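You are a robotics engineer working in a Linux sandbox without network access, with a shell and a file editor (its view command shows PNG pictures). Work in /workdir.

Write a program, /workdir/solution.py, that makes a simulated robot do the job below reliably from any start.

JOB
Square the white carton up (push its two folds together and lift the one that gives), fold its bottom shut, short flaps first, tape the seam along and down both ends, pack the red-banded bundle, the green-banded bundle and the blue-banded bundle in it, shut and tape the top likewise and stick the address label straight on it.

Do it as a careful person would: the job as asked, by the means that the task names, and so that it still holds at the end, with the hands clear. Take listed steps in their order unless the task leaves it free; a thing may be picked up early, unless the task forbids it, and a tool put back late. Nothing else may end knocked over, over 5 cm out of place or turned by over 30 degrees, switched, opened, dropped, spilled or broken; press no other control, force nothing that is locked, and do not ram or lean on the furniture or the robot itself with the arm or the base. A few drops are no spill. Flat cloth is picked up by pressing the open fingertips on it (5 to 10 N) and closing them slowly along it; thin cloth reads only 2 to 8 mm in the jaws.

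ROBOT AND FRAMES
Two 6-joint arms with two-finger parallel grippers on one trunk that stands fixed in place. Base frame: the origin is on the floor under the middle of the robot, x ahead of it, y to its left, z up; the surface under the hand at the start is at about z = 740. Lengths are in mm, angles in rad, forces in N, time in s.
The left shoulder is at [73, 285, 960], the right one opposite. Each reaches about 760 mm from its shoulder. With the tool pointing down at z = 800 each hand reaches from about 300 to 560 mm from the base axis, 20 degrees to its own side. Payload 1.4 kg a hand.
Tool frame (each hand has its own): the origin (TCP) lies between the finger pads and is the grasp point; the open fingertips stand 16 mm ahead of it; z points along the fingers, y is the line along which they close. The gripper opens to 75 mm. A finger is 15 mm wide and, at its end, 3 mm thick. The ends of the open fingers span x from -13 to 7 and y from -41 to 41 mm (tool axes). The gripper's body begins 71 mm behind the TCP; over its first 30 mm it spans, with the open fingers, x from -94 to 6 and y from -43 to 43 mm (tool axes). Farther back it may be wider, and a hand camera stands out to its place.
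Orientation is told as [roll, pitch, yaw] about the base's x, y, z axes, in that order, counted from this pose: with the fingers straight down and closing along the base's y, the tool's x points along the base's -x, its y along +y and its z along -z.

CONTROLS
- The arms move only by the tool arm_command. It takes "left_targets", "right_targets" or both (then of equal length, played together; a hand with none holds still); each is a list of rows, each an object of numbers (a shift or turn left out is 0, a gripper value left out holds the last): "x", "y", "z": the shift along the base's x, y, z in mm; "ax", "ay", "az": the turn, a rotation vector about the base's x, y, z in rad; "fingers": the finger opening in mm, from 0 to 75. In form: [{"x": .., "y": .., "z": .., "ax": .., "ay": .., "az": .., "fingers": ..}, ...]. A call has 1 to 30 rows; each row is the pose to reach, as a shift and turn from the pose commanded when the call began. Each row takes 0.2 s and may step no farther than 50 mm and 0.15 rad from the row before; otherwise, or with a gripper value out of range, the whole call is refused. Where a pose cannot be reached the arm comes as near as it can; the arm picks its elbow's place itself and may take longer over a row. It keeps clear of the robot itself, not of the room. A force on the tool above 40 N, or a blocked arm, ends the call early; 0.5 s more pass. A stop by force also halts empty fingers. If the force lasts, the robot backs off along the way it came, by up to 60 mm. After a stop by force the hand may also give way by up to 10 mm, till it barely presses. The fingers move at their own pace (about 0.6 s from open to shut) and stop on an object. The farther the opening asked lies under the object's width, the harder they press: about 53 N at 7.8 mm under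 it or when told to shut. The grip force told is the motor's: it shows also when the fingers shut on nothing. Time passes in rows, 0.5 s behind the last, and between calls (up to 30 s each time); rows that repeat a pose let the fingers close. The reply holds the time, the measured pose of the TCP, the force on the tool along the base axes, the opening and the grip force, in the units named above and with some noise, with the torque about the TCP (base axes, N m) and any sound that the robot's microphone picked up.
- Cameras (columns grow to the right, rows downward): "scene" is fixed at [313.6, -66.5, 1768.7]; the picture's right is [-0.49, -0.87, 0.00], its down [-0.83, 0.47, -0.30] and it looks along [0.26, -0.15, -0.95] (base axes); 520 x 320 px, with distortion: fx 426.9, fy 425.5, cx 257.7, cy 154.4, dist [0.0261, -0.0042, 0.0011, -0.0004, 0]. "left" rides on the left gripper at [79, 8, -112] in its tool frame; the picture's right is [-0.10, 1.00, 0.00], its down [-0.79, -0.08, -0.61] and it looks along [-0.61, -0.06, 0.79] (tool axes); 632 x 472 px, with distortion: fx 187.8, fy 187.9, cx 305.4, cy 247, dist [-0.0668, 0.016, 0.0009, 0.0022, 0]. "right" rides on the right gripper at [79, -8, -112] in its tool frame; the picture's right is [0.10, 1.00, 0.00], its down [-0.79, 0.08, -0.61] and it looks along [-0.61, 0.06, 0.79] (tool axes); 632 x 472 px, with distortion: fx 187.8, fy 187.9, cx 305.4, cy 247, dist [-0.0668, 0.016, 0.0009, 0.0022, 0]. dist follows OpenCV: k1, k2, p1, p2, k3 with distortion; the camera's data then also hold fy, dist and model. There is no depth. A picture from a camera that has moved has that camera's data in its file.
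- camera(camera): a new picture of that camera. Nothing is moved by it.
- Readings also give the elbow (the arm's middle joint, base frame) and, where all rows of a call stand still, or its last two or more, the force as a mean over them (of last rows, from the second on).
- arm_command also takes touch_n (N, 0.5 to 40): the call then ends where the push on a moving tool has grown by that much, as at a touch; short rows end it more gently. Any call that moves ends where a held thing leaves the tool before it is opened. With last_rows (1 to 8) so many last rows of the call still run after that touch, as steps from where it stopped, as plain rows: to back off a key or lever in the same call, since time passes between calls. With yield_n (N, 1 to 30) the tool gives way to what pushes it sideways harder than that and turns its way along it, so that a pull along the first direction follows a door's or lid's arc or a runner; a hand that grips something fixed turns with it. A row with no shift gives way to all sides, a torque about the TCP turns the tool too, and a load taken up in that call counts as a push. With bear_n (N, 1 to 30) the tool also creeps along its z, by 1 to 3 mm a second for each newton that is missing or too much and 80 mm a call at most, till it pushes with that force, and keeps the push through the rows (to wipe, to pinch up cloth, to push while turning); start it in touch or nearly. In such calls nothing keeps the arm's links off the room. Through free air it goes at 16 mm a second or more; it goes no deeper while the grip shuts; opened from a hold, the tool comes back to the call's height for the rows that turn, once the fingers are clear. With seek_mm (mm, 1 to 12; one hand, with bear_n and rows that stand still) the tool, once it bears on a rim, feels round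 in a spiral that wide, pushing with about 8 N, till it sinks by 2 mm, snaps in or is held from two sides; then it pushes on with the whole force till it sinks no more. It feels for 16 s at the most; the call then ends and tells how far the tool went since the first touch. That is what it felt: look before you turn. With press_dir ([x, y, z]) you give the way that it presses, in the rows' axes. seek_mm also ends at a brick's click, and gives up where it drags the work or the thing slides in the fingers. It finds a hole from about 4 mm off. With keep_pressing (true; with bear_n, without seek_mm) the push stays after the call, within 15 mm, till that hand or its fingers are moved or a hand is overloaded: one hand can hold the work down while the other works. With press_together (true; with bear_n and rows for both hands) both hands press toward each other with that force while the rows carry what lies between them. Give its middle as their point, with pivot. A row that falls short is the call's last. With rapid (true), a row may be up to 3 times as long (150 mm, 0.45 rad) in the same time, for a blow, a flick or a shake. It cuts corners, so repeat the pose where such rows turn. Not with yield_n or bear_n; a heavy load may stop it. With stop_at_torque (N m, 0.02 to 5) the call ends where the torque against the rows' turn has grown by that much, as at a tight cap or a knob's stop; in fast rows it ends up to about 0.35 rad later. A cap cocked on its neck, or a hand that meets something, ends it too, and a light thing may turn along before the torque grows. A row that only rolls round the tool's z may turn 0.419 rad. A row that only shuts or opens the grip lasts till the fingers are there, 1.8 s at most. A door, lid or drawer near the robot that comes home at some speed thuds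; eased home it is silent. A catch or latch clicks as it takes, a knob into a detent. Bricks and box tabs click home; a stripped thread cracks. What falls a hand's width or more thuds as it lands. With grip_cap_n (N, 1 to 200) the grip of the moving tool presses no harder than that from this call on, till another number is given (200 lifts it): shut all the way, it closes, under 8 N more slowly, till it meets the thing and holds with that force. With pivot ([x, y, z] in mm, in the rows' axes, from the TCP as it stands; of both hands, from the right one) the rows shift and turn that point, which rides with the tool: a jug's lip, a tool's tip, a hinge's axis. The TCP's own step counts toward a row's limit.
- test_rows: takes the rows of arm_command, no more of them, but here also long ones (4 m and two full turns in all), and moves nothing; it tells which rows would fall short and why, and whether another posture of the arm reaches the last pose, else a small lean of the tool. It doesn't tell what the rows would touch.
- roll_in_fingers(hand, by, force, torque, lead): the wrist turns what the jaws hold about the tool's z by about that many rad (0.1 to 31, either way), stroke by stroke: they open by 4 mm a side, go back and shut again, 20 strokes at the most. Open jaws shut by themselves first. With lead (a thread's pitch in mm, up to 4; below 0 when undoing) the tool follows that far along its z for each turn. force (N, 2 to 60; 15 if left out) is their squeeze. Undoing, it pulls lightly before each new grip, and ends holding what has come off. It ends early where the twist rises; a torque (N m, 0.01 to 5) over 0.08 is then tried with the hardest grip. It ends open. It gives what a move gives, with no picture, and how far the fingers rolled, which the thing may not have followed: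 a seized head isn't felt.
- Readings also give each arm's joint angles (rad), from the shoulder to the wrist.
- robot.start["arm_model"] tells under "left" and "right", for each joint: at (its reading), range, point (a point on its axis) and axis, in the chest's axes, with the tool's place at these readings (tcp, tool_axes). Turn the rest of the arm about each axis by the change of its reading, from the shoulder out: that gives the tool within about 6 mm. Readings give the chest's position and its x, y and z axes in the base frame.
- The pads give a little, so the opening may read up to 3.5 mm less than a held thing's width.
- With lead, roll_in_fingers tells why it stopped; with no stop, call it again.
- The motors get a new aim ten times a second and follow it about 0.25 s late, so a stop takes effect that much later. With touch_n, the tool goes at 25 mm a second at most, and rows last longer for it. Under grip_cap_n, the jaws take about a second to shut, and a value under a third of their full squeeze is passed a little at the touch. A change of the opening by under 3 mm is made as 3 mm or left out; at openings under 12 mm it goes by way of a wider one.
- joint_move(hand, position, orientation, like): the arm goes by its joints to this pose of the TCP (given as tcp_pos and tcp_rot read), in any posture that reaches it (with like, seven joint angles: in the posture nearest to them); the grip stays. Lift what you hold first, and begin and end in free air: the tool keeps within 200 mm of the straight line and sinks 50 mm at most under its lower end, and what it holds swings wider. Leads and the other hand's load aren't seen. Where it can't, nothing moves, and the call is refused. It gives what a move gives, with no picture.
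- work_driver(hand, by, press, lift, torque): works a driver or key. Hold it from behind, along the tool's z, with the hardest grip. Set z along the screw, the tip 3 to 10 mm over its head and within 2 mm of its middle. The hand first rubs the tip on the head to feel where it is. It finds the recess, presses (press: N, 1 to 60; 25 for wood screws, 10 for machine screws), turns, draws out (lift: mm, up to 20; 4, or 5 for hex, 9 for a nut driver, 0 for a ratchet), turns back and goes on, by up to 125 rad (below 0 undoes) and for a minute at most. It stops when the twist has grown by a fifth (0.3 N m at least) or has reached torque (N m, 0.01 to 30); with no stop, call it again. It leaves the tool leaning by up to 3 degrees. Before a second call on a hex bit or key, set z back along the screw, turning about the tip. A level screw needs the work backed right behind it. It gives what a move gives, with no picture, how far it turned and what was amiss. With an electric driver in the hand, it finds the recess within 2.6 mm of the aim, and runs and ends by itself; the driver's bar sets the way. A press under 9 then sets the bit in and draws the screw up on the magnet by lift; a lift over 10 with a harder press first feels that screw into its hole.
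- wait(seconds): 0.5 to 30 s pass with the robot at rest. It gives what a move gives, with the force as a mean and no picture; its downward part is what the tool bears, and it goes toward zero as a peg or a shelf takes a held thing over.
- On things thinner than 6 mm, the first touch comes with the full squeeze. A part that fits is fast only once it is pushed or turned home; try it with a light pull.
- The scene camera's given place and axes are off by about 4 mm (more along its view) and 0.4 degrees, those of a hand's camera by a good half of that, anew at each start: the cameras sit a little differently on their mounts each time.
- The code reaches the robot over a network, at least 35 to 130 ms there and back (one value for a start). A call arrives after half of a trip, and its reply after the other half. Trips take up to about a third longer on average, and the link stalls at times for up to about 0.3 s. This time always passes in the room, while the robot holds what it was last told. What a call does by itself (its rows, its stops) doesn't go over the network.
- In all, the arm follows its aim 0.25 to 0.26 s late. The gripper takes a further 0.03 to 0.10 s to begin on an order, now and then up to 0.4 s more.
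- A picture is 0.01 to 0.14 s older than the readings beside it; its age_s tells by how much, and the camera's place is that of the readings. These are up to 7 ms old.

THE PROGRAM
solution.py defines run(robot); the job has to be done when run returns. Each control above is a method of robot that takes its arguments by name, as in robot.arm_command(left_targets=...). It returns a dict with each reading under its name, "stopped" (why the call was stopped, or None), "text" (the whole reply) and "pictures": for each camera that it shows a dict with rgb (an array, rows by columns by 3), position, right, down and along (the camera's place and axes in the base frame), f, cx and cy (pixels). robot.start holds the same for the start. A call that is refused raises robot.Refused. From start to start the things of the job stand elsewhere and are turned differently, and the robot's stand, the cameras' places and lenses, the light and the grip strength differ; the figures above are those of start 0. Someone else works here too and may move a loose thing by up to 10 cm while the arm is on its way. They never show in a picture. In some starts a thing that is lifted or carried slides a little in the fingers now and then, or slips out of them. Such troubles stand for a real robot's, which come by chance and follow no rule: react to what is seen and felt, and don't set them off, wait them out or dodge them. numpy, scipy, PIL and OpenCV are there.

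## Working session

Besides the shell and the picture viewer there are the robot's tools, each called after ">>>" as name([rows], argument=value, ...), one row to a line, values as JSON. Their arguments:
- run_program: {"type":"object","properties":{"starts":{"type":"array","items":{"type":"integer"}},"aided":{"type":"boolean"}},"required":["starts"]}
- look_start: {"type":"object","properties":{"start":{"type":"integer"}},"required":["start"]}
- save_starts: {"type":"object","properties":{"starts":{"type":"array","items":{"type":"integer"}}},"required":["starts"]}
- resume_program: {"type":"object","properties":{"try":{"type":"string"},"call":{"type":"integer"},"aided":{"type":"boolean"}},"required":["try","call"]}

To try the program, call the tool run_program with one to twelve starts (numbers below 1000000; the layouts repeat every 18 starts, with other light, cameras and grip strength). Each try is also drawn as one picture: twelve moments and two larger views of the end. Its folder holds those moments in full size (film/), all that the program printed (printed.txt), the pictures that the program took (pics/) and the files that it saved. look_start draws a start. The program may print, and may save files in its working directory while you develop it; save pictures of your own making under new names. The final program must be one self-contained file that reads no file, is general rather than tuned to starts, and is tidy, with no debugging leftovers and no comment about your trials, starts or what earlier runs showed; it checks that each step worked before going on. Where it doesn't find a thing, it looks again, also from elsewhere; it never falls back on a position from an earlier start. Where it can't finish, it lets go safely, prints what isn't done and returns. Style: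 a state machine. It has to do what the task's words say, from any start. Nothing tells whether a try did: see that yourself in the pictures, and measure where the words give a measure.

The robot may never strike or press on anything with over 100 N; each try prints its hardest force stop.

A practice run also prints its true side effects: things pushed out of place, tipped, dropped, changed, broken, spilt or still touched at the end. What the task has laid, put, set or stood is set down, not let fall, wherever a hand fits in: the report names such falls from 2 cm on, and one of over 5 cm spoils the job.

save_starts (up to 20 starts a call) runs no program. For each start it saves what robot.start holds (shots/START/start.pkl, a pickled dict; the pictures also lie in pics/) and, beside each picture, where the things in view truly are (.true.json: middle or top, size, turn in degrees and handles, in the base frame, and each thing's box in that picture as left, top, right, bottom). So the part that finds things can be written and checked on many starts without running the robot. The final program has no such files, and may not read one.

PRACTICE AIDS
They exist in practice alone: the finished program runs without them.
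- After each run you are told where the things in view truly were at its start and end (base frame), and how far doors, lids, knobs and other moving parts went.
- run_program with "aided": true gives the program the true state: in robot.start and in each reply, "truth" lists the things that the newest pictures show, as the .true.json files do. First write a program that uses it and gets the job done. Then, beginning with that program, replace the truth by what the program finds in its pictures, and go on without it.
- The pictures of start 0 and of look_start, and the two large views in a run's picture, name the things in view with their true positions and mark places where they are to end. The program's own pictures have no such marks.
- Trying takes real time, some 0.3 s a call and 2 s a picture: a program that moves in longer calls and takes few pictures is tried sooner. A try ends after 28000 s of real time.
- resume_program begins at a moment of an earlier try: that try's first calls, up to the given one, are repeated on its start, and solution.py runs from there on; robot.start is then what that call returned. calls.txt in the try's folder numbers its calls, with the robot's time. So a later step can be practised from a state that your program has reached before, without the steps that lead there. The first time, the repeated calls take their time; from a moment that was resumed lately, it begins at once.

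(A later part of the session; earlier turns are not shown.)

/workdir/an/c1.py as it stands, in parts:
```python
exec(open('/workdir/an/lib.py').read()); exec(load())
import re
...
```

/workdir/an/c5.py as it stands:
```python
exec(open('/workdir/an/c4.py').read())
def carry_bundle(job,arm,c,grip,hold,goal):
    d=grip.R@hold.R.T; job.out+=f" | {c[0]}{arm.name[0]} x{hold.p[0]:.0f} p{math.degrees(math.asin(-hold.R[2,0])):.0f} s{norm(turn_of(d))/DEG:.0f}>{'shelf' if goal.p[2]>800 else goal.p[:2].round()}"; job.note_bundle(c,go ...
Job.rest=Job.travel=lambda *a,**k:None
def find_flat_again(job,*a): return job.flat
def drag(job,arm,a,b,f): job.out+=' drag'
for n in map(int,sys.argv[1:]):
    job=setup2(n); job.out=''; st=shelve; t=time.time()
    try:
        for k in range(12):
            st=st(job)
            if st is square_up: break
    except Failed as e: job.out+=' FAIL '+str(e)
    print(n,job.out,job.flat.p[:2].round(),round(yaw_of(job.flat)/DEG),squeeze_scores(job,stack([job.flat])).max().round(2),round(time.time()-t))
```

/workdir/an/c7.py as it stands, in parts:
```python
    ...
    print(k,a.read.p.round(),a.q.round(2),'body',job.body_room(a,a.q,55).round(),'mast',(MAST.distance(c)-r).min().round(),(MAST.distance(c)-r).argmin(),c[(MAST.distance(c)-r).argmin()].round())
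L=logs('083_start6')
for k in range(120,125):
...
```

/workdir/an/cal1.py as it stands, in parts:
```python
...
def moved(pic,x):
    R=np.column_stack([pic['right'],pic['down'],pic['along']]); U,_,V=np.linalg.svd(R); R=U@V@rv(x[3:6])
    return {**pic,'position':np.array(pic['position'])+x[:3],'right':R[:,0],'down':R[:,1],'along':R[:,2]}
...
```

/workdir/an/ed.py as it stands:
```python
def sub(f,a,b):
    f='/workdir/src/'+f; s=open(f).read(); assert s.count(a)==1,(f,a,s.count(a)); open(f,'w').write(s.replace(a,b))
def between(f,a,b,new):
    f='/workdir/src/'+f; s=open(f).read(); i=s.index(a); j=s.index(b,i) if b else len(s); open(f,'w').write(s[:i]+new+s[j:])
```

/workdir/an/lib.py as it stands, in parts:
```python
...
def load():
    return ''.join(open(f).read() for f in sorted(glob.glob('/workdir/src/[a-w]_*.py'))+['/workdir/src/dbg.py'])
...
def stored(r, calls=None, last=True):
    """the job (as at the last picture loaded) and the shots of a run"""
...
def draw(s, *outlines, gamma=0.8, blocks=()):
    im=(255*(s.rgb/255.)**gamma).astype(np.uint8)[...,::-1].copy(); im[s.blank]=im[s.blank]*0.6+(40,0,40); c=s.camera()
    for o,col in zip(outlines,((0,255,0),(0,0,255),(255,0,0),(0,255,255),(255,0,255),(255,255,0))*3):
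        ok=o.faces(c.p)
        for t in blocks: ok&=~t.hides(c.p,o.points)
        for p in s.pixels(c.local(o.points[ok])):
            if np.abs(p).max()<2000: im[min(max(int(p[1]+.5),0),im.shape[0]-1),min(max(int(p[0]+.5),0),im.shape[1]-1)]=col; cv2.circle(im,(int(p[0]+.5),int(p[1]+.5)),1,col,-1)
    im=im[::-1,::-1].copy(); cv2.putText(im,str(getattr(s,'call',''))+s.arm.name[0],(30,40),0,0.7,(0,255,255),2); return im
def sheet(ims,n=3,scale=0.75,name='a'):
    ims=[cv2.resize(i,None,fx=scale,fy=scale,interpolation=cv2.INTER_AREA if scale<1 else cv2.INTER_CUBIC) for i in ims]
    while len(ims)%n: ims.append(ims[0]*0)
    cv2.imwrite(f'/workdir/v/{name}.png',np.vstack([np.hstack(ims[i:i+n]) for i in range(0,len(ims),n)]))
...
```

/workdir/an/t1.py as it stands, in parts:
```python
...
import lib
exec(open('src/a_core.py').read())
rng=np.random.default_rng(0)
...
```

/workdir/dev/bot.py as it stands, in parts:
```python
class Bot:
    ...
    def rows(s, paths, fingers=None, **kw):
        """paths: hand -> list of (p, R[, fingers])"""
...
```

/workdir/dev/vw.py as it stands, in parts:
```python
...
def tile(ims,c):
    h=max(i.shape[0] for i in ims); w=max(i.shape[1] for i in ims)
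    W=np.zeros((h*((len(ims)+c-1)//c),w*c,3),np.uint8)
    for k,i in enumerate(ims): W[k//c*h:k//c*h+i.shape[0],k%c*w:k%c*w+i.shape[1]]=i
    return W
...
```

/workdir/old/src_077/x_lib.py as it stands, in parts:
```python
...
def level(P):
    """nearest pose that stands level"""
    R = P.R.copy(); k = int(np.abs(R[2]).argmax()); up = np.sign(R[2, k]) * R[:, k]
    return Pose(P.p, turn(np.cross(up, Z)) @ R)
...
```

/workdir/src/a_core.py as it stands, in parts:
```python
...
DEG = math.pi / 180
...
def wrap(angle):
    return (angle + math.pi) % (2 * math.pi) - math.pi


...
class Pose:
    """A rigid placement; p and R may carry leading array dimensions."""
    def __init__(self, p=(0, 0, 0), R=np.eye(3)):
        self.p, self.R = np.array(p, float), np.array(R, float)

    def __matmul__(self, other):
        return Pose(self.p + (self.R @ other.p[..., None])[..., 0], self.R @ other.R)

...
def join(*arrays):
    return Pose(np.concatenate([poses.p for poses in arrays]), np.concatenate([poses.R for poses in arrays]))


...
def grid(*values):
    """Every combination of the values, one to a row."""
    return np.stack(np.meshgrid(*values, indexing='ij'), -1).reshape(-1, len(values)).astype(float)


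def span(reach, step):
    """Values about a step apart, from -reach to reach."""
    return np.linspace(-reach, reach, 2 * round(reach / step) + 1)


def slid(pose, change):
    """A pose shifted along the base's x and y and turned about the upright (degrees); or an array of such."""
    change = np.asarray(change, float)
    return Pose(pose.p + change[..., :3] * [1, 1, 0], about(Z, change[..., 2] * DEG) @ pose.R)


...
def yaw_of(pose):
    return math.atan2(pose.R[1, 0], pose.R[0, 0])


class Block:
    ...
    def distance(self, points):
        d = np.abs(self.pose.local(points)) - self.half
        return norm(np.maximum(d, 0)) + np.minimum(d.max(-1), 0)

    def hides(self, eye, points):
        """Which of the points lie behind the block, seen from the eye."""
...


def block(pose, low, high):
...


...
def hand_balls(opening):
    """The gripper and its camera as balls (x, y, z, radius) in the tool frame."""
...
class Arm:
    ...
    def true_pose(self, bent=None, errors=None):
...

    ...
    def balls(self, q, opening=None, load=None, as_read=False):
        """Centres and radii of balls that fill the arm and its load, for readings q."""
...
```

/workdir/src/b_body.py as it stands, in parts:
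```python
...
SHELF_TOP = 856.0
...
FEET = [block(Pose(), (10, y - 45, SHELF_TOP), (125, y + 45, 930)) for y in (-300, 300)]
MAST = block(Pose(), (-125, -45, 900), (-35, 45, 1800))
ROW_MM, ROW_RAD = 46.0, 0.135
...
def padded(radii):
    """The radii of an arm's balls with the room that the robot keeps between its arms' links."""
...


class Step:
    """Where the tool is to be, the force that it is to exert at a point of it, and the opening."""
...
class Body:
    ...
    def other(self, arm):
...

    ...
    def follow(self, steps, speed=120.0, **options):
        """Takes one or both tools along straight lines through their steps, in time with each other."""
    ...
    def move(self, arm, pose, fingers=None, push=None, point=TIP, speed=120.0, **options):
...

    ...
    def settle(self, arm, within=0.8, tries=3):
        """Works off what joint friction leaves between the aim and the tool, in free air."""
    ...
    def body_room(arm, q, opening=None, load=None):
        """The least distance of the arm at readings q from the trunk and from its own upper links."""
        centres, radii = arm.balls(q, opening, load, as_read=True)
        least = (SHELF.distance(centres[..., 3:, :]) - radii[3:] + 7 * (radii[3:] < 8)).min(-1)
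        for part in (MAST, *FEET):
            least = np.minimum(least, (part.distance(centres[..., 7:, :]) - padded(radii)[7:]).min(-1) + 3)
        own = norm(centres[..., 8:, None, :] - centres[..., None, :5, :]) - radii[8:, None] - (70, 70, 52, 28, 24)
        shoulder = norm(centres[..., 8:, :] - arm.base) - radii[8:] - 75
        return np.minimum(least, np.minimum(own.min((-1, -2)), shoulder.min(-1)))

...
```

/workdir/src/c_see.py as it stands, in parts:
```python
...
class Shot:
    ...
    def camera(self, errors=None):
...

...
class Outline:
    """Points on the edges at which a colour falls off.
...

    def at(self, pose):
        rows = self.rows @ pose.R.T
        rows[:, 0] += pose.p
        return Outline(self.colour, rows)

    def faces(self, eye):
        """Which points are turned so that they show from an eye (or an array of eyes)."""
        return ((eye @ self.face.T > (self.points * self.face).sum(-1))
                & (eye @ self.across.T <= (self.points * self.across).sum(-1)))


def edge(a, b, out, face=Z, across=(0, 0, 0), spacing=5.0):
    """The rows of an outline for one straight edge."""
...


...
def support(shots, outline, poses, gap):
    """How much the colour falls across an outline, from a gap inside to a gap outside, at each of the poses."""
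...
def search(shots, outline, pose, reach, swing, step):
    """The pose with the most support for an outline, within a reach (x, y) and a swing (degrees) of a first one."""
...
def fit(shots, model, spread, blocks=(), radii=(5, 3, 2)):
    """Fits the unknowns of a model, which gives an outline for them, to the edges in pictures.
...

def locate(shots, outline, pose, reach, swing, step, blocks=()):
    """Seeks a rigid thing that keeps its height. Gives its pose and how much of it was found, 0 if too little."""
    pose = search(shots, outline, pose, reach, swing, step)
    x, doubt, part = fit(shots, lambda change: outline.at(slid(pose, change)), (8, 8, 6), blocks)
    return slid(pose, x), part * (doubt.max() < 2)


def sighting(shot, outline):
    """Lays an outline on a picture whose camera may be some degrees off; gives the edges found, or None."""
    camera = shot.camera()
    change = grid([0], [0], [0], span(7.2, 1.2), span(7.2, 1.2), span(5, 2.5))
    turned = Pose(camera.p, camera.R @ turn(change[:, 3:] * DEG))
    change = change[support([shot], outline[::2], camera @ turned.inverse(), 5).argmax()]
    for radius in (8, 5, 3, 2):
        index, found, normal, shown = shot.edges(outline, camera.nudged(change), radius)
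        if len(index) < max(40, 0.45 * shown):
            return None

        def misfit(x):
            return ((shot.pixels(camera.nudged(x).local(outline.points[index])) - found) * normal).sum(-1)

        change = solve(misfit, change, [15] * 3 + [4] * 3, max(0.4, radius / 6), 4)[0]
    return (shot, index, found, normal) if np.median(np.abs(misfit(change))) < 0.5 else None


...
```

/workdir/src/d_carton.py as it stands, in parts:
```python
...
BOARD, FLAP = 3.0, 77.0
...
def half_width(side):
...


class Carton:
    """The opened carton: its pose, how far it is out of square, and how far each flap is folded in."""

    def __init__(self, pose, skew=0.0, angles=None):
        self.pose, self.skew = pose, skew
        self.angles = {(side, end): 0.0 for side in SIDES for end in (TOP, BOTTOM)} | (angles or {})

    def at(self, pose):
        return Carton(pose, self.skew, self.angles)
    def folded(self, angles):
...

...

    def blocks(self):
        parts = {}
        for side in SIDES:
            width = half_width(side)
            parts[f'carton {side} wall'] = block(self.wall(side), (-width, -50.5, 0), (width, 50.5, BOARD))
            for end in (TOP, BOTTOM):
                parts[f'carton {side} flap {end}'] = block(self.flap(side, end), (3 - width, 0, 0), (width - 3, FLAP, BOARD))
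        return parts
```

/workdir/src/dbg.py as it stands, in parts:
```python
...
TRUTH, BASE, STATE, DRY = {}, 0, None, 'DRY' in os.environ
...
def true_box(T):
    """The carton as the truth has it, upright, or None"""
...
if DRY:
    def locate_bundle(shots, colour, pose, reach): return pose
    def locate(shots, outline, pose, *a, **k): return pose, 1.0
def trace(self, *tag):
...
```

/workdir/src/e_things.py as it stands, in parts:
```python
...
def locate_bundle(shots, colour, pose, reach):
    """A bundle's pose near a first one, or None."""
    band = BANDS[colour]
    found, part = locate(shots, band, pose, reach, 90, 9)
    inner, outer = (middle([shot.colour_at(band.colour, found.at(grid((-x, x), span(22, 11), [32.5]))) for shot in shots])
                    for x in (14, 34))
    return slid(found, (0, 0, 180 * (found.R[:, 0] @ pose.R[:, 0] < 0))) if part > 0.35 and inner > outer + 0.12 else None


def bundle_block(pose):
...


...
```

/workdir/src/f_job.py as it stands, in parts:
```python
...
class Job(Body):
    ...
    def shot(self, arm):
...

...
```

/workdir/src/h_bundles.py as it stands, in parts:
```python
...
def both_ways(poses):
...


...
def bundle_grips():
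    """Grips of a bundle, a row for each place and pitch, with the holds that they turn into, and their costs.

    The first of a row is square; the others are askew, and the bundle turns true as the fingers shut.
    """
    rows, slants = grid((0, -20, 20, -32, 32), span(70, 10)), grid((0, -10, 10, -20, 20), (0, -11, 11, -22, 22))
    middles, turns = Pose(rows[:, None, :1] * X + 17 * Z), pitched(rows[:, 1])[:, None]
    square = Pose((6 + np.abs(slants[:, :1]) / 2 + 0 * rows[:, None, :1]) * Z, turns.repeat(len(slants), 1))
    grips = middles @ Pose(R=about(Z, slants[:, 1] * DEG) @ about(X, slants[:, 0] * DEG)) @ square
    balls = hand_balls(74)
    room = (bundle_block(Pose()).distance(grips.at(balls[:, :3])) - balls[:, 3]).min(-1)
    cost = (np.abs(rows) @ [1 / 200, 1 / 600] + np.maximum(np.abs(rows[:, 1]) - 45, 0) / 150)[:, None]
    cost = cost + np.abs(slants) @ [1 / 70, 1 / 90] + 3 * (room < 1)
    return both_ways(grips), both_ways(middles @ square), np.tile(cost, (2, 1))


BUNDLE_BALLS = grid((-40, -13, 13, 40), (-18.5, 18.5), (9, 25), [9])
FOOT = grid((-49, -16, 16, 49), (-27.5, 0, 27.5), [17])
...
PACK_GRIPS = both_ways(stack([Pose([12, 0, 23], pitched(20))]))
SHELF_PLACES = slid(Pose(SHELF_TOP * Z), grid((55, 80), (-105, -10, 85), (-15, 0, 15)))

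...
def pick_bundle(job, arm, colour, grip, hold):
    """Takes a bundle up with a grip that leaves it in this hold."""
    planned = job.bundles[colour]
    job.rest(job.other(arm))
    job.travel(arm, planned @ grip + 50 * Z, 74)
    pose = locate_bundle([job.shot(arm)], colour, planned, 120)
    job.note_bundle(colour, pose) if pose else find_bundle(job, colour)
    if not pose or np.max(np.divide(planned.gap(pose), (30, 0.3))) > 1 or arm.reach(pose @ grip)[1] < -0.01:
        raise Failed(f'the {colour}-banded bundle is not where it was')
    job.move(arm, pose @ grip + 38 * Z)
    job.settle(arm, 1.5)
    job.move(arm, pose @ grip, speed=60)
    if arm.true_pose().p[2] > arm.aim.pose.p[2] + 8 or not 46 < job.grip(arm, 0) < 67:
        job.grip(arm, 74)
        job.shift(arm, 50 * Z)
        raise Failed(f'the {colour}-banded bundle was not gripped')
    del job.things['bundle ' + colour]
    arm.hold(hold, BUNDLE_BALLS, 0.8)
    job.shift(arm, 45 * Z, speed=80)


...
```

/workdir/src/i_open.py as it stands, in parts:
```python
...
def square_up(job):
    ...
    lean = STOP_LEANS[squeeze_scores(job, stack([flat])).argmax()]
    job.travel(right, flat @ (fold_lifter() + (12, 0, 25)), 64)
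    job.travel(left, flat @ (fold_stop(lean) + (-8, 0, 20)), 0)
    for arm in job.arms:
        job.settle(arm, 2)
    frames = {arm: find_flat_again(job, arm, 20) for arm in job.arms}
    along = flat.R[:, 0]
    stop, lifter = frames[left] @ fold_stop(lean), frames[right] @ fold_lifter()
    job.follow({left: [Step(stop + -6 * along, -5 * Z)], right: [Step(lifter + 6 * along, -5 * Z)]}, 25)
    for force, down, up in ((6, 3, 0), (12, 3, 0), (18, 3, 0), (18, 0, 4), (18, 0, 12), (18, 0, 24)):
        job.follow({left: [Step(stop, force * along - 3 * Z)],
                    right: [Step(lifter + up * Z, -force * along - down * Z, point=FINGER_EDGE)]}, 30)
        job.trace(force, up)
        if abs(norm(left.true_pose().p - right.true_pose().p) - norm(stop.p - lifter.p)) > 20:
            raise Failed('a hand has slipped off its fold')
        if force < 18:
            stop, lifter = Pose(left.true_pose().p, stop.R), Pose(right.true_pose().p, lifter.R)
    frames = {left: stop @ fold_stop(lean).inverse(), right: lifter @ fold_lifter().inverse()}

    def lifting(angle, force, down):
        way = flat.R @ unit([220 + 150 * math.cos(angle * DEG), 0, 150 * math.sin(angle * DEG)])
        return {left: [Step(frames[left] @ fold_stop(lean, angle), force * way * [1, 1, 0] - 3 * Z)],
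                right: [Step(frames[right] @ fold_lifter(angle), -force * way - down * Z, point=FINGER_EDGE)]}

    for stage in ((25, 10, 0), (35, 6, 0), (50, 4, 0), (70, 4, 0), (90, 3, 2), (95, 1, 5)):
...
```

View /workdir/v/a.png

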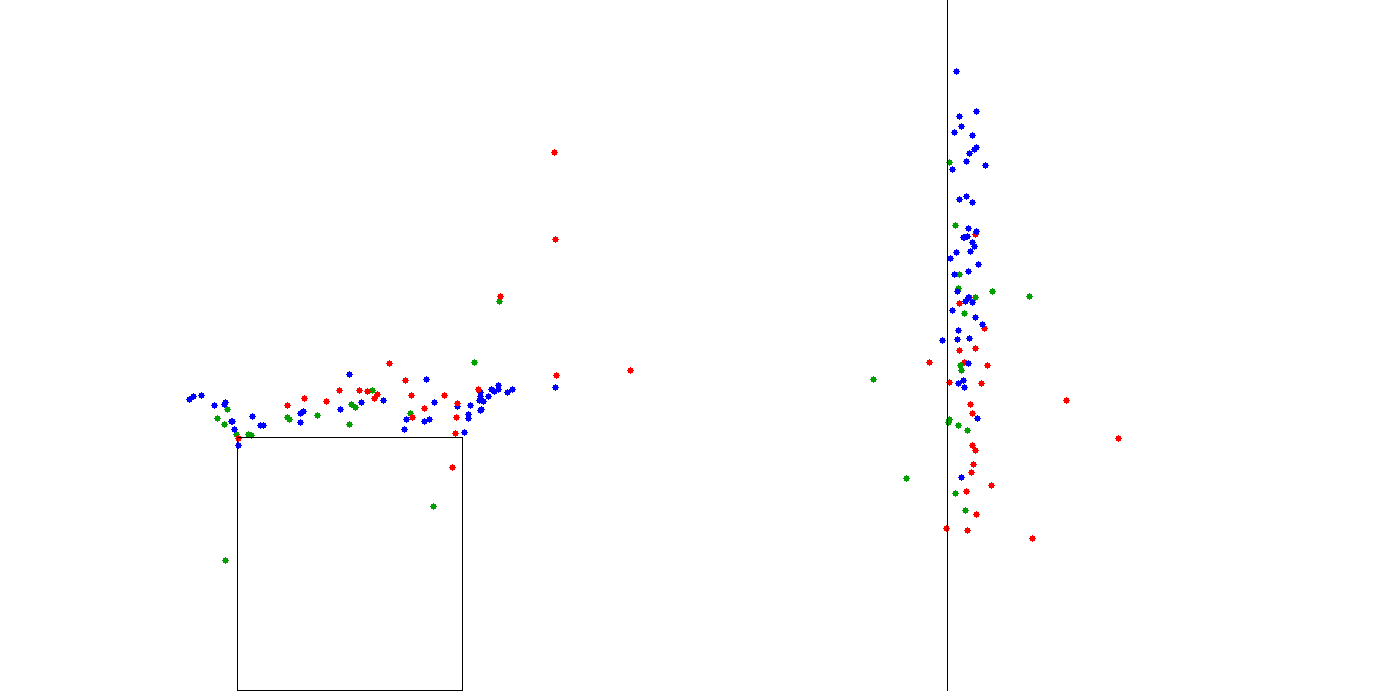

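```bash
cd /workdir && python3 - <<'EOF'
exec(open('/workdir/an/ed.py').read())
sub('b_body.py',"MAST = block(Pose(), (-125, -45, 900), (-35, 45, 1800))","MAST = block(Pose(), (-125, -62, SHELF_TOP), (-16, 62, 1800))")
sub('b_body.py',"- padded(radii)[7:]).min(-1) + 3)","- radii[7:]).min(-1) - 4)")
sub('h_bundles.py',"grid((55, 80), (-105","grid((75, 100), (-105")
between('h_bundles.py',"    balls = hand_balls(74)\n","BUNDLE_BALLS",'''    balls, shifts = hand_balls(74), span(8, 2)[:, None] * Y
    room = np.array([(bundle_block(Pose()).distance((grips + shift).at(balls[:, :3])) - balls[:, 3]).min(-1)
                     for shift in shifts])
    cost = (np.abs(rows) @ [1 / 200, 1 / 600] + np.maximum(np.abs(rows[:, 1]) - 45, 0) / 150)[:, None]
    cost = cost + np.abs(slants) @ [1 / 70, 1 / 90] + np.maximum(5 - room.max(0), 0) ** 2 / 25
    centred = shifts[(room - np.abs(shifts[:, 1:2, None]) / 100).argmax(0)]
    return both_ways(grips + centred), both_ways(middles @ square), np.tile(cost, (2, 1))


''')
sub('h_bundles.py','''    job.move(arm, pose @ grip, speed=60)
    if arm.true_pose().p[2] > arm.aim.pose.p[2] + 8 or''','''    job.move(arm, pose @ grip, speed=60)
    job.settle(arm, 2)
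    if arm.true_pose().p[2] > arm.aim.pose.p[2] + 4 or''')
sub('h_bundles.py',"pose = locate_bundle([job.shot(arm)], colour, planned, 120)","pose = locate_bundle([job.shot(arm)], colour, planned, 120, rise=5)")
sub('e_things.py',"def locate_bundle(shots, colour, pose, reach):","def locate_bundle(shots, colour, pose, reach, rise=0.01):")
sub('e_things.py',"locate(shots, band, pose, reach, 90, 9)","locate(shots, band, pose, reach, 90, 9, rise=rise)")
between('c_see.py','def locate(','def sighting','''def locate(shots, outline, pose, reach, swing, step, blocks=(), rise=0.01):
    """Seeks a rigid thing that lies level. Gives its pose and how much of it was found, 0 if too little.

    Rise is the doubt about its height, as the arm that carries the camera sees it.
    """
    pose = search(shots, outline, pose, reach, swing, step)
    x, doubt, part = fit(shots, lambda x: outline.at(slid(pose, x[:3]) + x[3] * Z), (8, 8, 6, rise), blocks)
    return slid(pose, x[:3]) + x[3] * Z, part * (doubt[:3].max() < 2 + rise / 3)


''')
sub('dbg.py',"def locate_bundle(shots, colour, pose, reach): return pose","def locate_bundle(shots, colour, pose, reach, **k): return pose")
sub('i_open.py','''    job.follow({left: [Step(stop + -6 * along, -5 * Z)], right: [Step(lifter + 6 * along, -5 * Z)]}, 25)
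    for force, down, up in ((6, 3, 0), (12, 3, 0),''','''    job.follow({left: [Step(stop + (-4 * along - 3 * Z))], right: [Step(lifter + (4 * along - 3 * Z))]}, 40)
    for force, down, up in ((0, 3, 0), (3, 3, 0), (6, 3, 0), (12, 3, 0),''')
sub('i_open.py',"        if force < 18:\n","        if 0 < force < 18:\n")
EOF
python3 -u an/c5.py 0 9 10 11 12 | cut -c1-200; cat > an/d1.py <<'EOF'
exec(open('/workdir/an/lib.py').read()); exec(load().replace("if DRY:\n    def locate_bundle","if 0:\n    def locate_bundle"))
job,S=stored('083_start6',range(153,170)); sheet([draw(s) for s in S],2,0.9)
EOF
python3 an/d1.py
```

```text
0  | gr x0 p-0 s0>shelf | br x0 p-0 s20>shelf | rr x32 p50 s10>shelf drag [ 395. -275.] -100 1.0 4
9  | rl x0 p-0 s0>shelf | br x0 p30 s0>shelf | gr x20 p50 s30>shelf drag [ 365. -185.] -95 1.0 4
10  | gr x0 p-0 s0>shelf | br x0 p20 s0>shelf | rl x-32 p50 s10>shelf drag [ 365. -245.] -90 1.0 4
11  | gl x0 p-0 s0>shelf | bl x0 p-20 s0>shelf | rl x0 p40 s20>shelf drag [ 335. -185.] -90 1.0 4
12  | gl x0 p30 s0>shelf | br x0 p-10 s0>shelf | rr x0 p40 s30>shelf drag [ 410. -200.] -90 1.0 4
```

View /workdir/v/a.png

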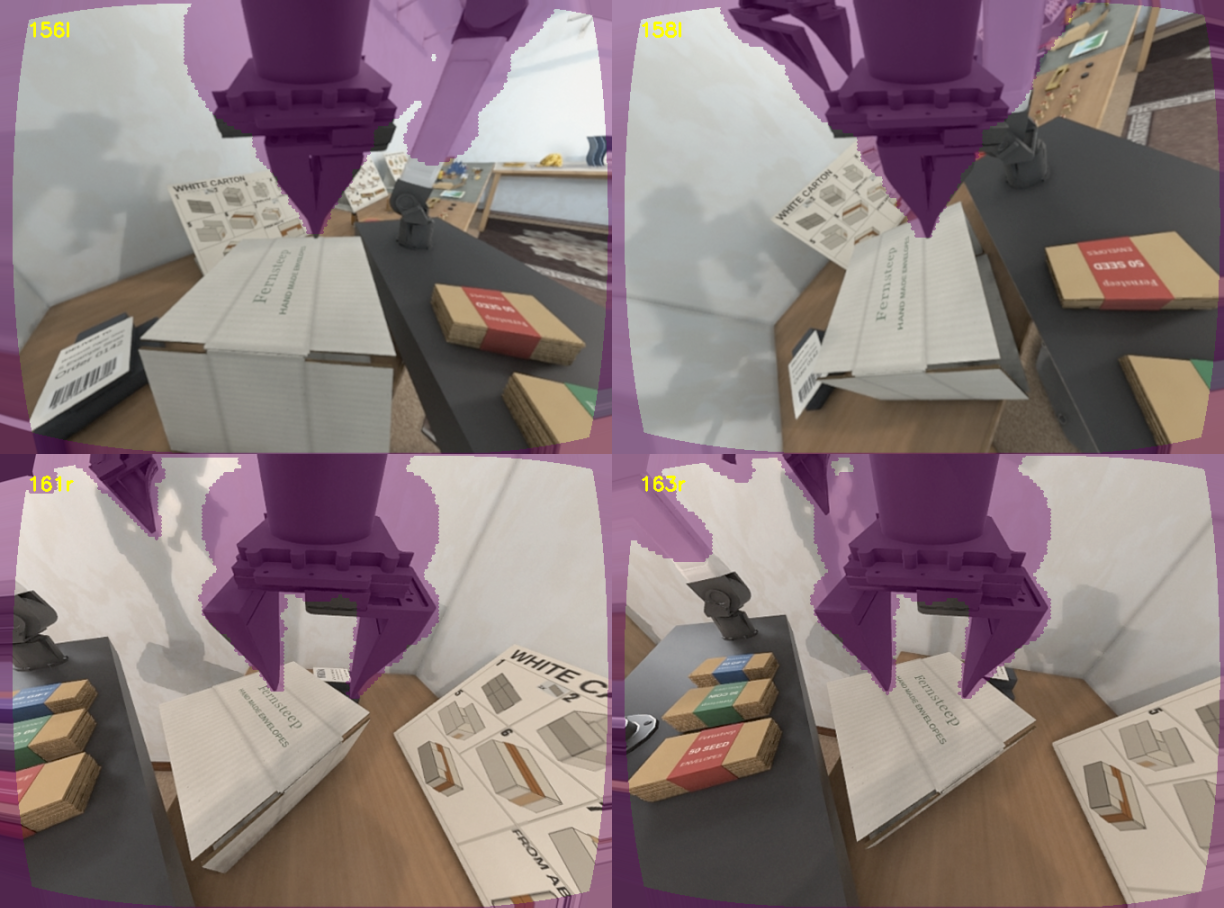

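```bash
cd /workdir && python3 - <<'EOF'
exec(open('/workdir/an/ed.py').read())
sub('c_see.py','''    def faces(self, eye):''','''    def beside(self, normal):
        """The same edges with a like face of this normal across them."""
        rows = self.rows.copy()
        rows[:, 4] = normal
        return Outline(self.colour, rows)

    def faces(self, eye):''')
sub('d_carton.py','class Carton:','''def cut_edges(width):
    """The three cut edges of both faces of a flap."""
    rows = []
    for z, face in ((BOARD, Z), (0, -Z)):
        rows += edge((-width, FLAP, z), (width, FLAP, z), Y, face, spacing=7)
        for s in (1, -1):
            rows += edge((s * width, 0, z), (s * width, FLAP, z), s * X, face, spacing=7)
    return Outline(whiteness, rows)


CUT_EDGES = {side: cut_edges(half_width(side) - 2.4) for side in SIDES}
CREASES = {(side, s): Outline(whiteness, edge((-half_width(side), s, BOARD), (half_width(side), s, BOARD), s * Y,
                                              spacing=7)) for side in SIDES for s in (1, -1)}
CORNERS = {(side, s): Outline(whiteness, edge((s * (half_width(side) + 1), -48, BOARD),
                                              (s * (half_width(side) + 1), 48, BOARD), s * X, spacing=7))
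           for side in SIDES for s in (1, -1)}


class Carton:''')
between('d_carton.py','    def blocks(self):',None,'''    def blocks(self):
        parts = {}
        for side in SIDES:
            width = half_width(side)
            parts[f'carton {side} wall'] = block(self.wall(side), (-width, -50.5, 0), (width, 50.5, BOARD))
            for end in (TOP, BOTTOM):
                parts[f'carton {side} flap {end}'] = block(self.flap(side, end), (3 - width, 0, 0),
                                                           (width - 3, FLAP, BOARD))
        return parts

    def outline(self, without=()):
        """The edges at which the white board may stand out from what lies behind it."""
        walls, parts = {side: self.wall(side) for side in SIDES}, []
        for side, wall in walls.items():
            for s in (1, -1):
                neighbour = max(walls.values(), key=lambda other: s * other.R[:, 2] @ wall.R[:, 0])
                parts.append(CORNERS[side, s].at(wall).beside(neighbour.R[:, 2]))
            for end in (end for end in (TOP, BOTTOM) if (side, end) not in without):
                flap = self.flap(side, end)
                parts += [CUT_EDGES[side].at(flap), CREASES[side, -1].at(flap).beside(wall.R[:, 2]),
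                          CREASES[side, 1].at(self.flap(side, end, 0)).beside(flap.R[:, 2])]
        return Outline(whiteness, np.vstack([part.rows for part in parts]))


def locate_carton(shots, carton, reach, loose=None, rise=0.01, blocks=()):
    """Seeks the carton near where it was; loose gives the range of angles of those top flaps that have moved.

    Gives the carton and how much of it was found, 0 if too little.
    """
    loose = {(side, TOP): ends for side, ends in (loose or {}).items()}
    firm, eye = carton.at(Pose()).outline(loose), shots[0].camera().p
    hidden = np.any([part.hides(eye, carton.pose.at(firm.points)) for part in (*carton.blocks().values(), *blocks)], 0)
    carton = carton.at(search(shots, firm[~hidden], carton.pose, reach, min(reach / 2, 45), min(reach / 3, 10)))
    for (side, end), ends in loose.items():
        angles = np.arange(*ends, 1.5) * DEG
        poses = carton.flap(side, end, angles)
        carton = carton.folded({(side, end): angles[support(shots, CUT_EDGES[side], poses, 2.5).argmax()]})
    flaps = [(side, TOP) for side in SIDES]

    def model(x):
        angles = {flap: carton.angles[flap] + change * DEG for flap, change in zip(flaps, x[5:])}
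        return Carton(slid(carton.pose, x[:3]) + x[3] * Z, carton.skew + x[4] * DEG, carton.angles | angles)

    spread = [8, 8, 6, rise, 0.01 if carton.taped else 3] + [4 if flap in loose else 0.7 for flap in flaps]
    x, doubt, part = fit(shots, lambda x: model(x).outline(), spread, (*carton.blocks().values(), *blocks), (5, 3, 2, 2))
    return model(x), part * (doubt[:3].max() < 1.5 + rise / 3)
''')
sub('d_carton.py','''    def at(self, pose):''','''    @property
    def taped(self):
        return self.angles['front', BOTTOM] > 1

    def at(self, pose):''')
sub('a_core.py',"        self.p, self.R = np.array(p, float), np.array(R, float)\n","        self.p, self.R = np.array(p, float), np.array(R, float)\n        if self.p.ndim < self.R.ndim - 1:\n            self.p = self.p + np.zeros(self.R.shape[:-1])\n")
EOF
cat >> an/lib.py <<'EOF'
def real(): return load().replace("if DRY:\n    def locate_bundle","if 0:\n    def locate_bundle")
def kdiff(K,T):
    d=K.pose.p-T.pose.p; return f"({d[0]:.0f} {d[1]:.0f} {d[2]:.0f} y{wrap(yaw_of(K.pose)-yaw_of(T.pose))/DEG:.1f} s{(K.skew-T.skew)/DEG:.1f} "+' '.join(f'{(K.angles[s,1]-T.angles[s,1])/DEG:.0f}' for s in SIDES)+')'
EOF
cat > an/d1.py <<'EOF'
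exec(open('/workdir/an/lib.py').read()); exec(real())
job,S=stored('083_start6',range(153,170)); K0=job.carton; ims=[]; rng=np.random.default_rng(0)
for s in S:
    T=true_box(s.truth); out=''; t=time.time()
    for k in range(4):
        K,p=locate_carton([s],K0.at(slid(K0.pose,rng.normal(0,(12,12,5)))),40,rise=0.01 if k<2 else 5); out+=f' {kdiff(K,T)}{p:.2f}'
    print(out,round(time.time()-t,1)); ims.append(draw(s,K.outline(),blocks=K.blocks().values()))
sheet(ims[::2],2,1)
EOF
python3 an/d1.py
```

```text
 (1 -0 -0 y-0.1 s-0.4 -0 0 0 -0)0.82 (1 -0 -0 y-0.1 s-0.4 -0 0 0 -0)0.82 (1 -1 -2 y-0.0 s-0.5 -1 0 -0 -0)0.81 (1 -1 -2 y-0.0 s-0.5 -1 0 -0 -0)0.81 1.1
 (2 -1 -0 y0.0 s-0.1 -1 0 -0 -0)0.83 (2 -1 -0 y0.0 s-0.2 -0 0 -0 -0)0.85 (2 -1 1 y0.0 s-0.2 -0 0 1 -0)0.86 (2 -1 1 y0.0 s-0.2 -0 0 1 -0)0.85 1.1
 (1 -0 -0 y0.1 s-0.4 0 -1 1 -0)0.87 (1 -0 -0 y0.1 s-0.3 0 -0 1 -0)0.89 (0 0 -2 y0.1 s-0.3 0 -1 0 -0)0.90 (0 0 -2 y0.1 s-0.3 0 -1 0 -0)0.89 1.1
 (1 -1 -0 y0.3 s-0.4 0 -1 1 -0)0.85 (1 -1 -0 y0.3 s-0.4 0 -1 1 -0)0.86 (1 -1 -1 y0.1 s-0.6 0 -1 0 -0)0.90 (1 -1 -1 y0.3 s-0.4 0 -1 0 -0)0.85 1.1
```

```bash
cd /workdir && cat old/x/x_gun.py | cut -c1-330; cat old/e/e55.py old/e/e56.py | cut -c1-330
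```

```text
ROLLER, ROLLER_R = np.array([108.0, -59, 0]), 12.5
GUN_BALLS = np.array([(26 * math.cos(a), 26 * math.sin(a), 0, 30) for a in np.arange(6) * math.pi / 3] + [(110, -62, z, 13) for z in (-16, 0, 16)] + [(70, -35, z, 18) for z in (-12, 12)]
                     + [(x, -24, 0, 16) for x in range(-70, -181, -22)], float)
def true_gun():
    t = TRUTH['red tape gun']; return Pose(t['centre'], about(Z, t['yaw'] * DEG)) @ Pose([31.4, 6.2, 0])
def gun_grip(x=-90, tilt=0.0, depth=4, flip=1):
    R = about(Y, -tilt * DEG) @ axes(-Z, x=X if flip else -X); return Pose(np.array([x, -24, 0]) + depth * R[:, 2], R)
def gun_pose(centre, t, alpha):
    """the roller's centre, the way of travel, and the handle's angle above it"""
    a = alpha * DEG; x = -(math.cos(a) * t + math.sin(a) * Z); y = -math.sin(a) * t + math.cos(a) * Z; R = np.column_stack([x, y, np.cross(x, y)])
    return Pose(centre - R @ ROLLER, R)
def look_at(b, arm, spot, eye, wide=25):
    """a pose from which the camera, near eye, sees the spot"""
    cam = np.array([79, 8 * arm.side, -112.]); view = unit([-0.1, 0, 1]); eyes = eye + np.random.default_rng(0).normal(0, wide, (12, 3)); P = []
    for e in eyes:
        ok = TURNS[(TURNS @ view) @ unit(spot - e) > 0.96]; P.append((e - ok @ cam, ok))
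    P = Pose(np.vstack([p[0] for p in P]), np.vstack([p[1] for p in P])); r = b.rate(arm, P); print('look', round(r.max(), 2)); return P[int((r + 0.1 * P.R[:, 2, 0]).argmax())]
def gun_truth(b):
    for t in b.reply.get('truth') or []:
        if 'tape' in t['name']: print('    ', {k: v for k, v in t.items() if k not in ('box',)})
def ring(radius, z, count=40):
    spots = [np.array([math.cos(a), math.sin(a), 0]) for a in np.arange(count + 1) * 2 * math.pi / count]
    return [(radius * a + z * Z, radius * b + z * Z, unit(a + b)) for a, b in zip(spots, spots[1:])]
def redness(shot):
    rgb = shot.rgb.astype(np.float32); return rgb[..., 0] - 1.4 * rgb[..., 1]
def refine(shot, image, outline, pose, prior, radii=(10, 6, 3, 2), least=12, seen=None):
    camera, change = shot.camera(), np.zeros(6); image = blurred(image, 0.8)
    for radius in radii:
        at, normal = outline.pixels(shot, pose.nudged(change), camera)
        found, good = find_edges(image, at, normal, radius, least); good &= shot.inside(at) & (True if seen is None else seen)
        if good.sum() < 10: return pose, 0, 9
        def misfit(x): return ((shot.project(pose.nudged(x).at(outline.points[good]), camera) - found[good]) * normal[good]).sum(-1)
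        change = solve(misfit, change, prior, max(0.5, radius / 5), 4)[0]
    return pose.nudged(change), good.mean(), np.median(np.abs(misfit(change)))
HUB = Outline(ring(38, 26), 10, 1)
def tape(b, K, g, pics=False):
    L, R = b.left, b.right; pt = g.local(ROLLER); t = K.pose.R[:, 0] * np.sign(K.pose.R[1, 0]); F = Pose(K.pose.p + 53.5 * Z, axes(Z, x=t)); y = F.R[:, 1]; d = np.zeros(3)
    def G(s, h, a): return gun_pose(F.at(d + [s, 0, h]), t, a) @ g
    def go(*rows):
        b.follow({R: [Step(G(s, h, a), ft * t - fz * Z, point=pt) for s, h, a, ft, fz in rows]}, 45); K2 = true_box(b); print(BASE + b.calls, rows[-1], np.round(F.local(K2.pose.p)), end=''); brief(b, R, F, pt)
        return F.local(R.true_pose().at(pt))
    go((-140, -48, 85, 0, 0)); b.settle(R); go((-125.5, -48, 85, 3, 0)); p = go((-125.5, -48, 85, 6.5, 0), (-125.5, -48, 85, 6.5, 0)); d[0] = 0 if DRY else np.clip(p[0] + 125.5, -8, 8)
    go((-125.5, -16, 85, 6, -1)); go((-127, -16, 85, 0, 0), (-131, 19, 85, 0, -1), (-104, 19, 82, 0, 0)); p = go((-104, 12.5, 82, 0, 3), (-104, 12.5, 82, 0, 6)); d[2] = 0 if DRY else np.clip(p[2] - 12.5, -8, 8)
    go((-65, 12.5, 82, 1, 6)); go((-25, 12.5, 82, 1, 6))
    b.move(L, L.aim.pose, speed=60); b.shift(L, 70 * Z + 40 * t); park(b); show_box(b)
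    go((20, 12.5, 60, 1, 6)); go((65, 12.5, 38, 1, 6)); go((104, 12.5, 18, 1, 6)); go((106, 15, 18, 0, 0), (133, 17, 10, 0, 0), (133, -24, 0, 0, 0)); b.settle(R); MEMO['d'] = d
    near(b, K, g)
def near(b, K, g):
    L, R = b.left, b.right; pt = g.local(ROLLER); t = K.pose.R[:, 0] * np.sign(K.pose.R[1, 0]); F = Pose(K.pose.p + 53.5 * Z, axes(Z, x=t)); d = MEMO['d']
    def G(s, h, a): return gun_pose(F.at(d + [s, 0, h]), t, a) @ g
    def go(*rows):
        b.follow({R: [Step(G(s, h, a), ft * t - fz * Z, point=pt) for s, h, a, ft, fz in rows]}, 45); K2 = true_box(b); print(BASE + b.calls, rows[-1], np.round(F.local(K2.pose.p)), end=''); brief(b, R, F, pt)
    qs = [R.reach(G(*x))[0] for x in ((126, -24, 0), (126, -66, 0), (126, -66, 32))]; qs += [R.order(q, R.torques(q, -6 * t, pt)) for q in qs]; opts = []; down = TURNS[TURNS[:, 2, 2] < -0.4]; push = -9 * Z + 2.5 * t
    for s in (40, 65, 85):
        for k in (-55, 55):
            P = Pose(F.at([s, k, 0]) - down @ TIP, down); r = b.rate(L, P, opening=0, touching=True, ignore=('arm',)); ok = np.flatnonzero(r > 0.4)
            if not len(ok): continue
            q = L.reach(P[ok])[0]; q = np.array([q, [L.order(x, L.torques(x, push, TIP)) for x in q]]); r = b.clearance(L, q, opening=0, ignore=('carton',), other_q=qs).min(0); opts.append((r.max(), s, k, P[ok][int(r.argmax())]))
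    r, s, k, P = max(opts, key=lambda o: o[0]); print('press', round(r, 2), s, k, P.R[:, 2] @ F.R)
    b.travel(L, P + 25 * Z, 0); b.settle(L); b.move(L, P, push=-4 * Z, speed=60); brief(b, L, F); b.move(L, P, push=push, speed=60); brief(b, L, F)
    go((125.5, -24, 0, -2.5, 0)); go((125.5, -24, 0, -6, 0)); go((125.5, -66, 0, -6, 1)); snap(b, L, 'l0')
    for a in (12, 22, 28, 34): go((125.5, -66, a, -5, 0))
    go((125.5, -66, 32, 0, 0), (150, -66, 20, 0, 0)); snap(b, L, 'l1')
    b.move(L, P, speed=60); b.shift(L, 60 * Z); park(b); show_box(b)
def run(robot):
    b = Body(robot); restore(b); L, R = b.left, b.right
    K = show_box(b); K.pose = level(K.pose); g = Pose([-6, -3, 0]) @ gun_grip(-80, 0)
    pt = g.local(ROLLER); t = K.pose.R[:, 0] * np.sign(K.pose.R[1, 0]); F = Pose(K.pose.p + 53.5 * Z, axes(Z, x=t)); d = MEMO['d']
    def G(s, h, a): return gun_pose(F.at(d + [s, 0, h]), t, a) @ g
    def go(*rows):
        b.follow({R: [Step(G(s, h, a), ft * t - fz * Z, point=pt) for s, h, a, ft, fz in rows]}, 45); K2 = true_box(b); print(BASE + b.calls, rows[-1], np.round(F.local(K2.pose.p)), end=''); brief(b, R, F, pt)
    pass
    park(b)
    for a in (5, 15, 22, 28, 34, 40, 50): go((125.5, -66, a, 0, 0)); snap(b, R, f'a{a}')
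    go((150, -66, 50, 0, 0)); snap(b, R, 'b0'); go((200, -66, 30, 0, 0)); snap(b, R, 'b1'); snap(b, L, 'b2'); snap(b, 'scene', 'b3')
    print(' ' * 2500)
def run(robot):
    b = Body(robot); restore(b); L, R = b.left, b.right; b.things['mast'] = MAST
    K = show_box(b); K.pose = level(K.pose)
    G = flat_pose(199, -571, -15 * DEG, 769) @ Pose([31.4, 6.2, 0]); P = G @ Pose([-6, -3, 0]) @ gun_grip(-80, 0); b.travel(R, P + 50 * Z, pace=0.8); b.settle(R); b.move(R, P + 1 * Z, speed=40); R.weight = (0, TIP); b.move(R, P); b.grip(R, 70); R.load = np.zeros((0, 4)); b.shift(R, 80 * Z); gun_truth(b)
    b.things['red tape gun'] = block(G, (-195, -70, -29), (125, 57, 29))
    K = flip(b, K, flat_pose(450, -140, -90 * DEG, TABLE + 53.5)); snap(b, L, 'l0'); snap(b, R, 'r0')
    print(' ' * 2500)
```

```bash
cd /workdir && cat old/e/e51.py old/e/e49.py old/e/e50.py | cut -c1-300 | head -40; cat old/x/x_flip.py | cut -c1-330
```

```text
def run(robot):
    b = Body(robot); restore(b); L, R = b.left, b.right
    K = show_box(b); K.pose = level(K.pose); t = -K.pose.R[:, 0]; F = Pose(K.pose.p + 50.5 * Z, axes(Z, x=t)); y = F.R[:, 1]
    def hold(h, V, yaw=0, roll=-8):
        P, pt = heel_pose(F.at([5, -18, h]), t, 0, 59, yaw, roll); return Step(P, -V * Z, 0, pt)
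    drop(b, K); print([round(float(b.rate(R, stack([hold(h, 0, yaw, roll).pose for h in (0, 90)]), opening=0).min()), 2) for yaw in (0, -10) for roll in (-15, 0, 15)]); put(b, K)
    b.travel(R, hold(90, 0).pose, 0); b.settle(R)
    drive(b, R, [hold(*x) for x in ((45, 1), (30, 5), (15, 8), (2, 11), (0, 12))], F, 'abcde', first=9)
    def bar(side, phi, V, roll, inward=0):
        n = -K.wall(side, -1).R[:, 2]; sg = np.sign(n @ y)
        spot = K.flap(side, -1, phi * DEG).at([0, FLAP, BOARD]) + 92 * t + inward * n
        return Step(bar_pose(spot, -t, 1, 8, -sg * roll), V * (0.12 * n - Z), 75, bar_point(1))
    S = [bar('front', *x) for x in ((0, 3, 12), (0, 7, 12), (12, 9, 12), (25, 9.5, 10), (40, 9, 8), (55, 8.5, 5), (70, 8, 2), (82, 8, 0))]
    print('normal', np.round(S[0].pose.R[:, 1] @ F.R, 2))
    b.travel(L, S[0].pose + 25 * Z, 75); b.settle(L)
    drive(b, L, S[:5], F, (0, 0, 12, 25, 40)); snap(b, L, 'l0')
    b.follow({R: [hold(10, 0), Step(hold(60, 0).pose + -30 * t), Step(hold(110, 0).pose + -80 * t)]}, 80); show_box(b, 'R off')
    drive(b, L, S[5:], F, (55, 70, 82), first=0)
    b.follow({L: [Step(S[5].pose), Step(S[4].pose + 45 * Z)]}, 80); show_box(b, 'L off')
    S = [bar('back', *x, 25) for x in ((0, 3, 12), (0, 7, 12), (12, 9, 12), (25, 9.5, 8), (38, 10, 0))] + [Step(bar_pose(F.at([92, 0, h]), -t, 1, 8), -V * Z, 75, bar_point(1)) for h, V in ((45, 11), (25, 12), (3, 12))]
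    b.move(L, S[0].pose + 25 * Z); b.settle(L)
    drive(b, L, S, F, (0, 0, 12, 25, 38, 'a', 'b', 'c'), first=9)
    print(' ' * 2500)
def run(robot):
    b = Body(robot); restore(b); L, R = b.left, b.right
    K = show_box(b); K.pose = level(K.pose)
    arm, g, goal = plan_hold(b, K, [('front', -1), ('back', -1)], [s2(455, -150, -88)], [L, R]); take(b, K, arm, g)
    K = bring(b, K, arm, g, goal); K.pose = level(K.pose); home(b, L); home(b, R); show_box(b, 'home')
    K = short_iron(b, K, R, 'right', -1); K.pose = level(K.pose); home(b, R)
    K = short_iron(b, K, L, 'left', -1); K.pose = level(K.pose)
    print(' ' * 2500)
def run(robot):
    b = Body(robot); restore(b); L, R = b.left, b.right
    K = show_box(b); K.pose = level(K.pose)
    K = short_iron(b, K, L, 'left', -1); K.pose = level(K.pose); home(b, L); show_box(b)
    K = short_iron(b, K, R, 'right', -1); K.pose = level(K.pose); home(b, R); show_box(b)
    print(' ' * 2500)
def ridge(scores):
    """One column for each row, next to the last row's, such that the scores stay high; and the lowest of them."""
    cost, came, columns = 0.0, [], np.arange(scores.shape[1])
    moves = np.abs(columns[:, None] - columns)
    for row in scores:
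        total = cost + np.where(moves > 1, 1e9, 0.02 * moves)
        came.append(total.argmin(1))
        cost = total.min(1) + (1 - row) ** 4
    path = [int(cost.argmin())]
    for back in came[:0:-1]:
        path.append(back[path[-1]])
    return path[::-1], scores[np.arange(len(path)), path[::-1]].min()
def flip(b, K, goal, squeeze=6.0, height=12.0):
    L, R = b.left, b.right; sx = np.sign(K.pose.R[1, 0]); spot = height * Z; corners = np.array([(0, y, z) for y in (-78, 78) for z in (-54, 128)]) - spot
    def path(way):
        start, end, out = K.pose @ Pose(spot), goal @ Pose(spot, about(X, -way * math.pi)), []
        for part in np.r_[0, np.linspace(0, 1, 13), 1]:
            P = start.toward(end, part) @ Pose(R=about(X, way * part * math.pi)); P.p[2] = TABLE - (corners @ P.R[2]).min(); out.append(P)
        for k in range(1, 14): out[k] = out[k] + (22 if k < 13 else 15) * Z
        return stack(out)
    drop(b, K); opts = []; leans = np.arange(-30, 31, 7.5) * DEG
    for way in (1, -1):
        P = path(way)
        for r in range(0, 360, 15):
            turns = about(X, r * DEG) @ axes(-sx * X, y=Y) @ about(Y, leans); G = Pose((sx * (113 + 9 * np.abs(np.sin(leans))))[:, None] * X - turns @ (TIP - 3 * X), turns)
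            scores = b.rate(L, P[:, None] @ G, opening=40, ignore=('arm',)) - np.abs(leans) / 3
            if scores.max(1).min() > -0.3: chosen, worst = ridge(scores); opts.append((worst, way, r, G[chosen], leans[chosen]))
    score, way, r, G, lean = max(opts, key=lambda o: o[0]); lean = np.round(lean / DEG); P = path(way); ts = sx * P.R[:, :, 0]; ends = P.p - 115 * ts
    sr = np.min([b.fitness(R, e, opening=0, ignore=('arm',)) for e in ends[[0, 4, 7, 10, 14]]], 0) - 2 * np.clip(0.85 - TURNS[:, :, 2] @ ts[7], 0, None)
    sr -= np.clip(10 - hand_room(Carton(Pose(ends[0] + 117 * ts[0], P.R[0])), Pose(ends[0] - TURNS @ TIP - 10 * ts[0], TURNS), 0), 0, None) / 10
    T = TURNS[sr.argmax()]; print('flip', round(score, 2), way, r, lean, round(sr.max(), 2), T[:, 2], T[:, 0]); put(b, K)
    if DRY: drop(b, K); [why(b, L, P[k] @ G[k], opening=40) for k in (0, 4, 7, 10, 14)]; put(b, K)
    def step(k, F, gap=0): return {L: Step(P[k] @ G[k] + gap * ts[k], -F * ts[k], 40), R: Step(Pose(ends[k] - gap * ts[k] - T @ TIP, T), F * ts[k], 0)}
    def go(*steps, speed=70): b.follow({a: [s[a] for s in steps] for a in b.arms}, speed); F = show_box(b).pose; brief(b, L, F); brief(b, R, F)
    for a in (R, L): b.travel(a, step(0, 0, 20)[a].pose, step(0, 0)[a].fingers); b.settle(a)
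    go(step(0, 0, 2), speed=40); go(step(0, 3), speed=40); go(step(0, squeeze), speed=40); go(step(1, squeeze))
    for k in range(2, 14, 2): go(step(k, squeeze), step(k + 1, squeeze))
    go(step(14, squeeze), speed=40); go(step(14, 0), speed=40); go(step(14, 0, 30))
    if DRY: K = K.at(goal); put(b, K); return K
    return show_box(b, 'done')
```

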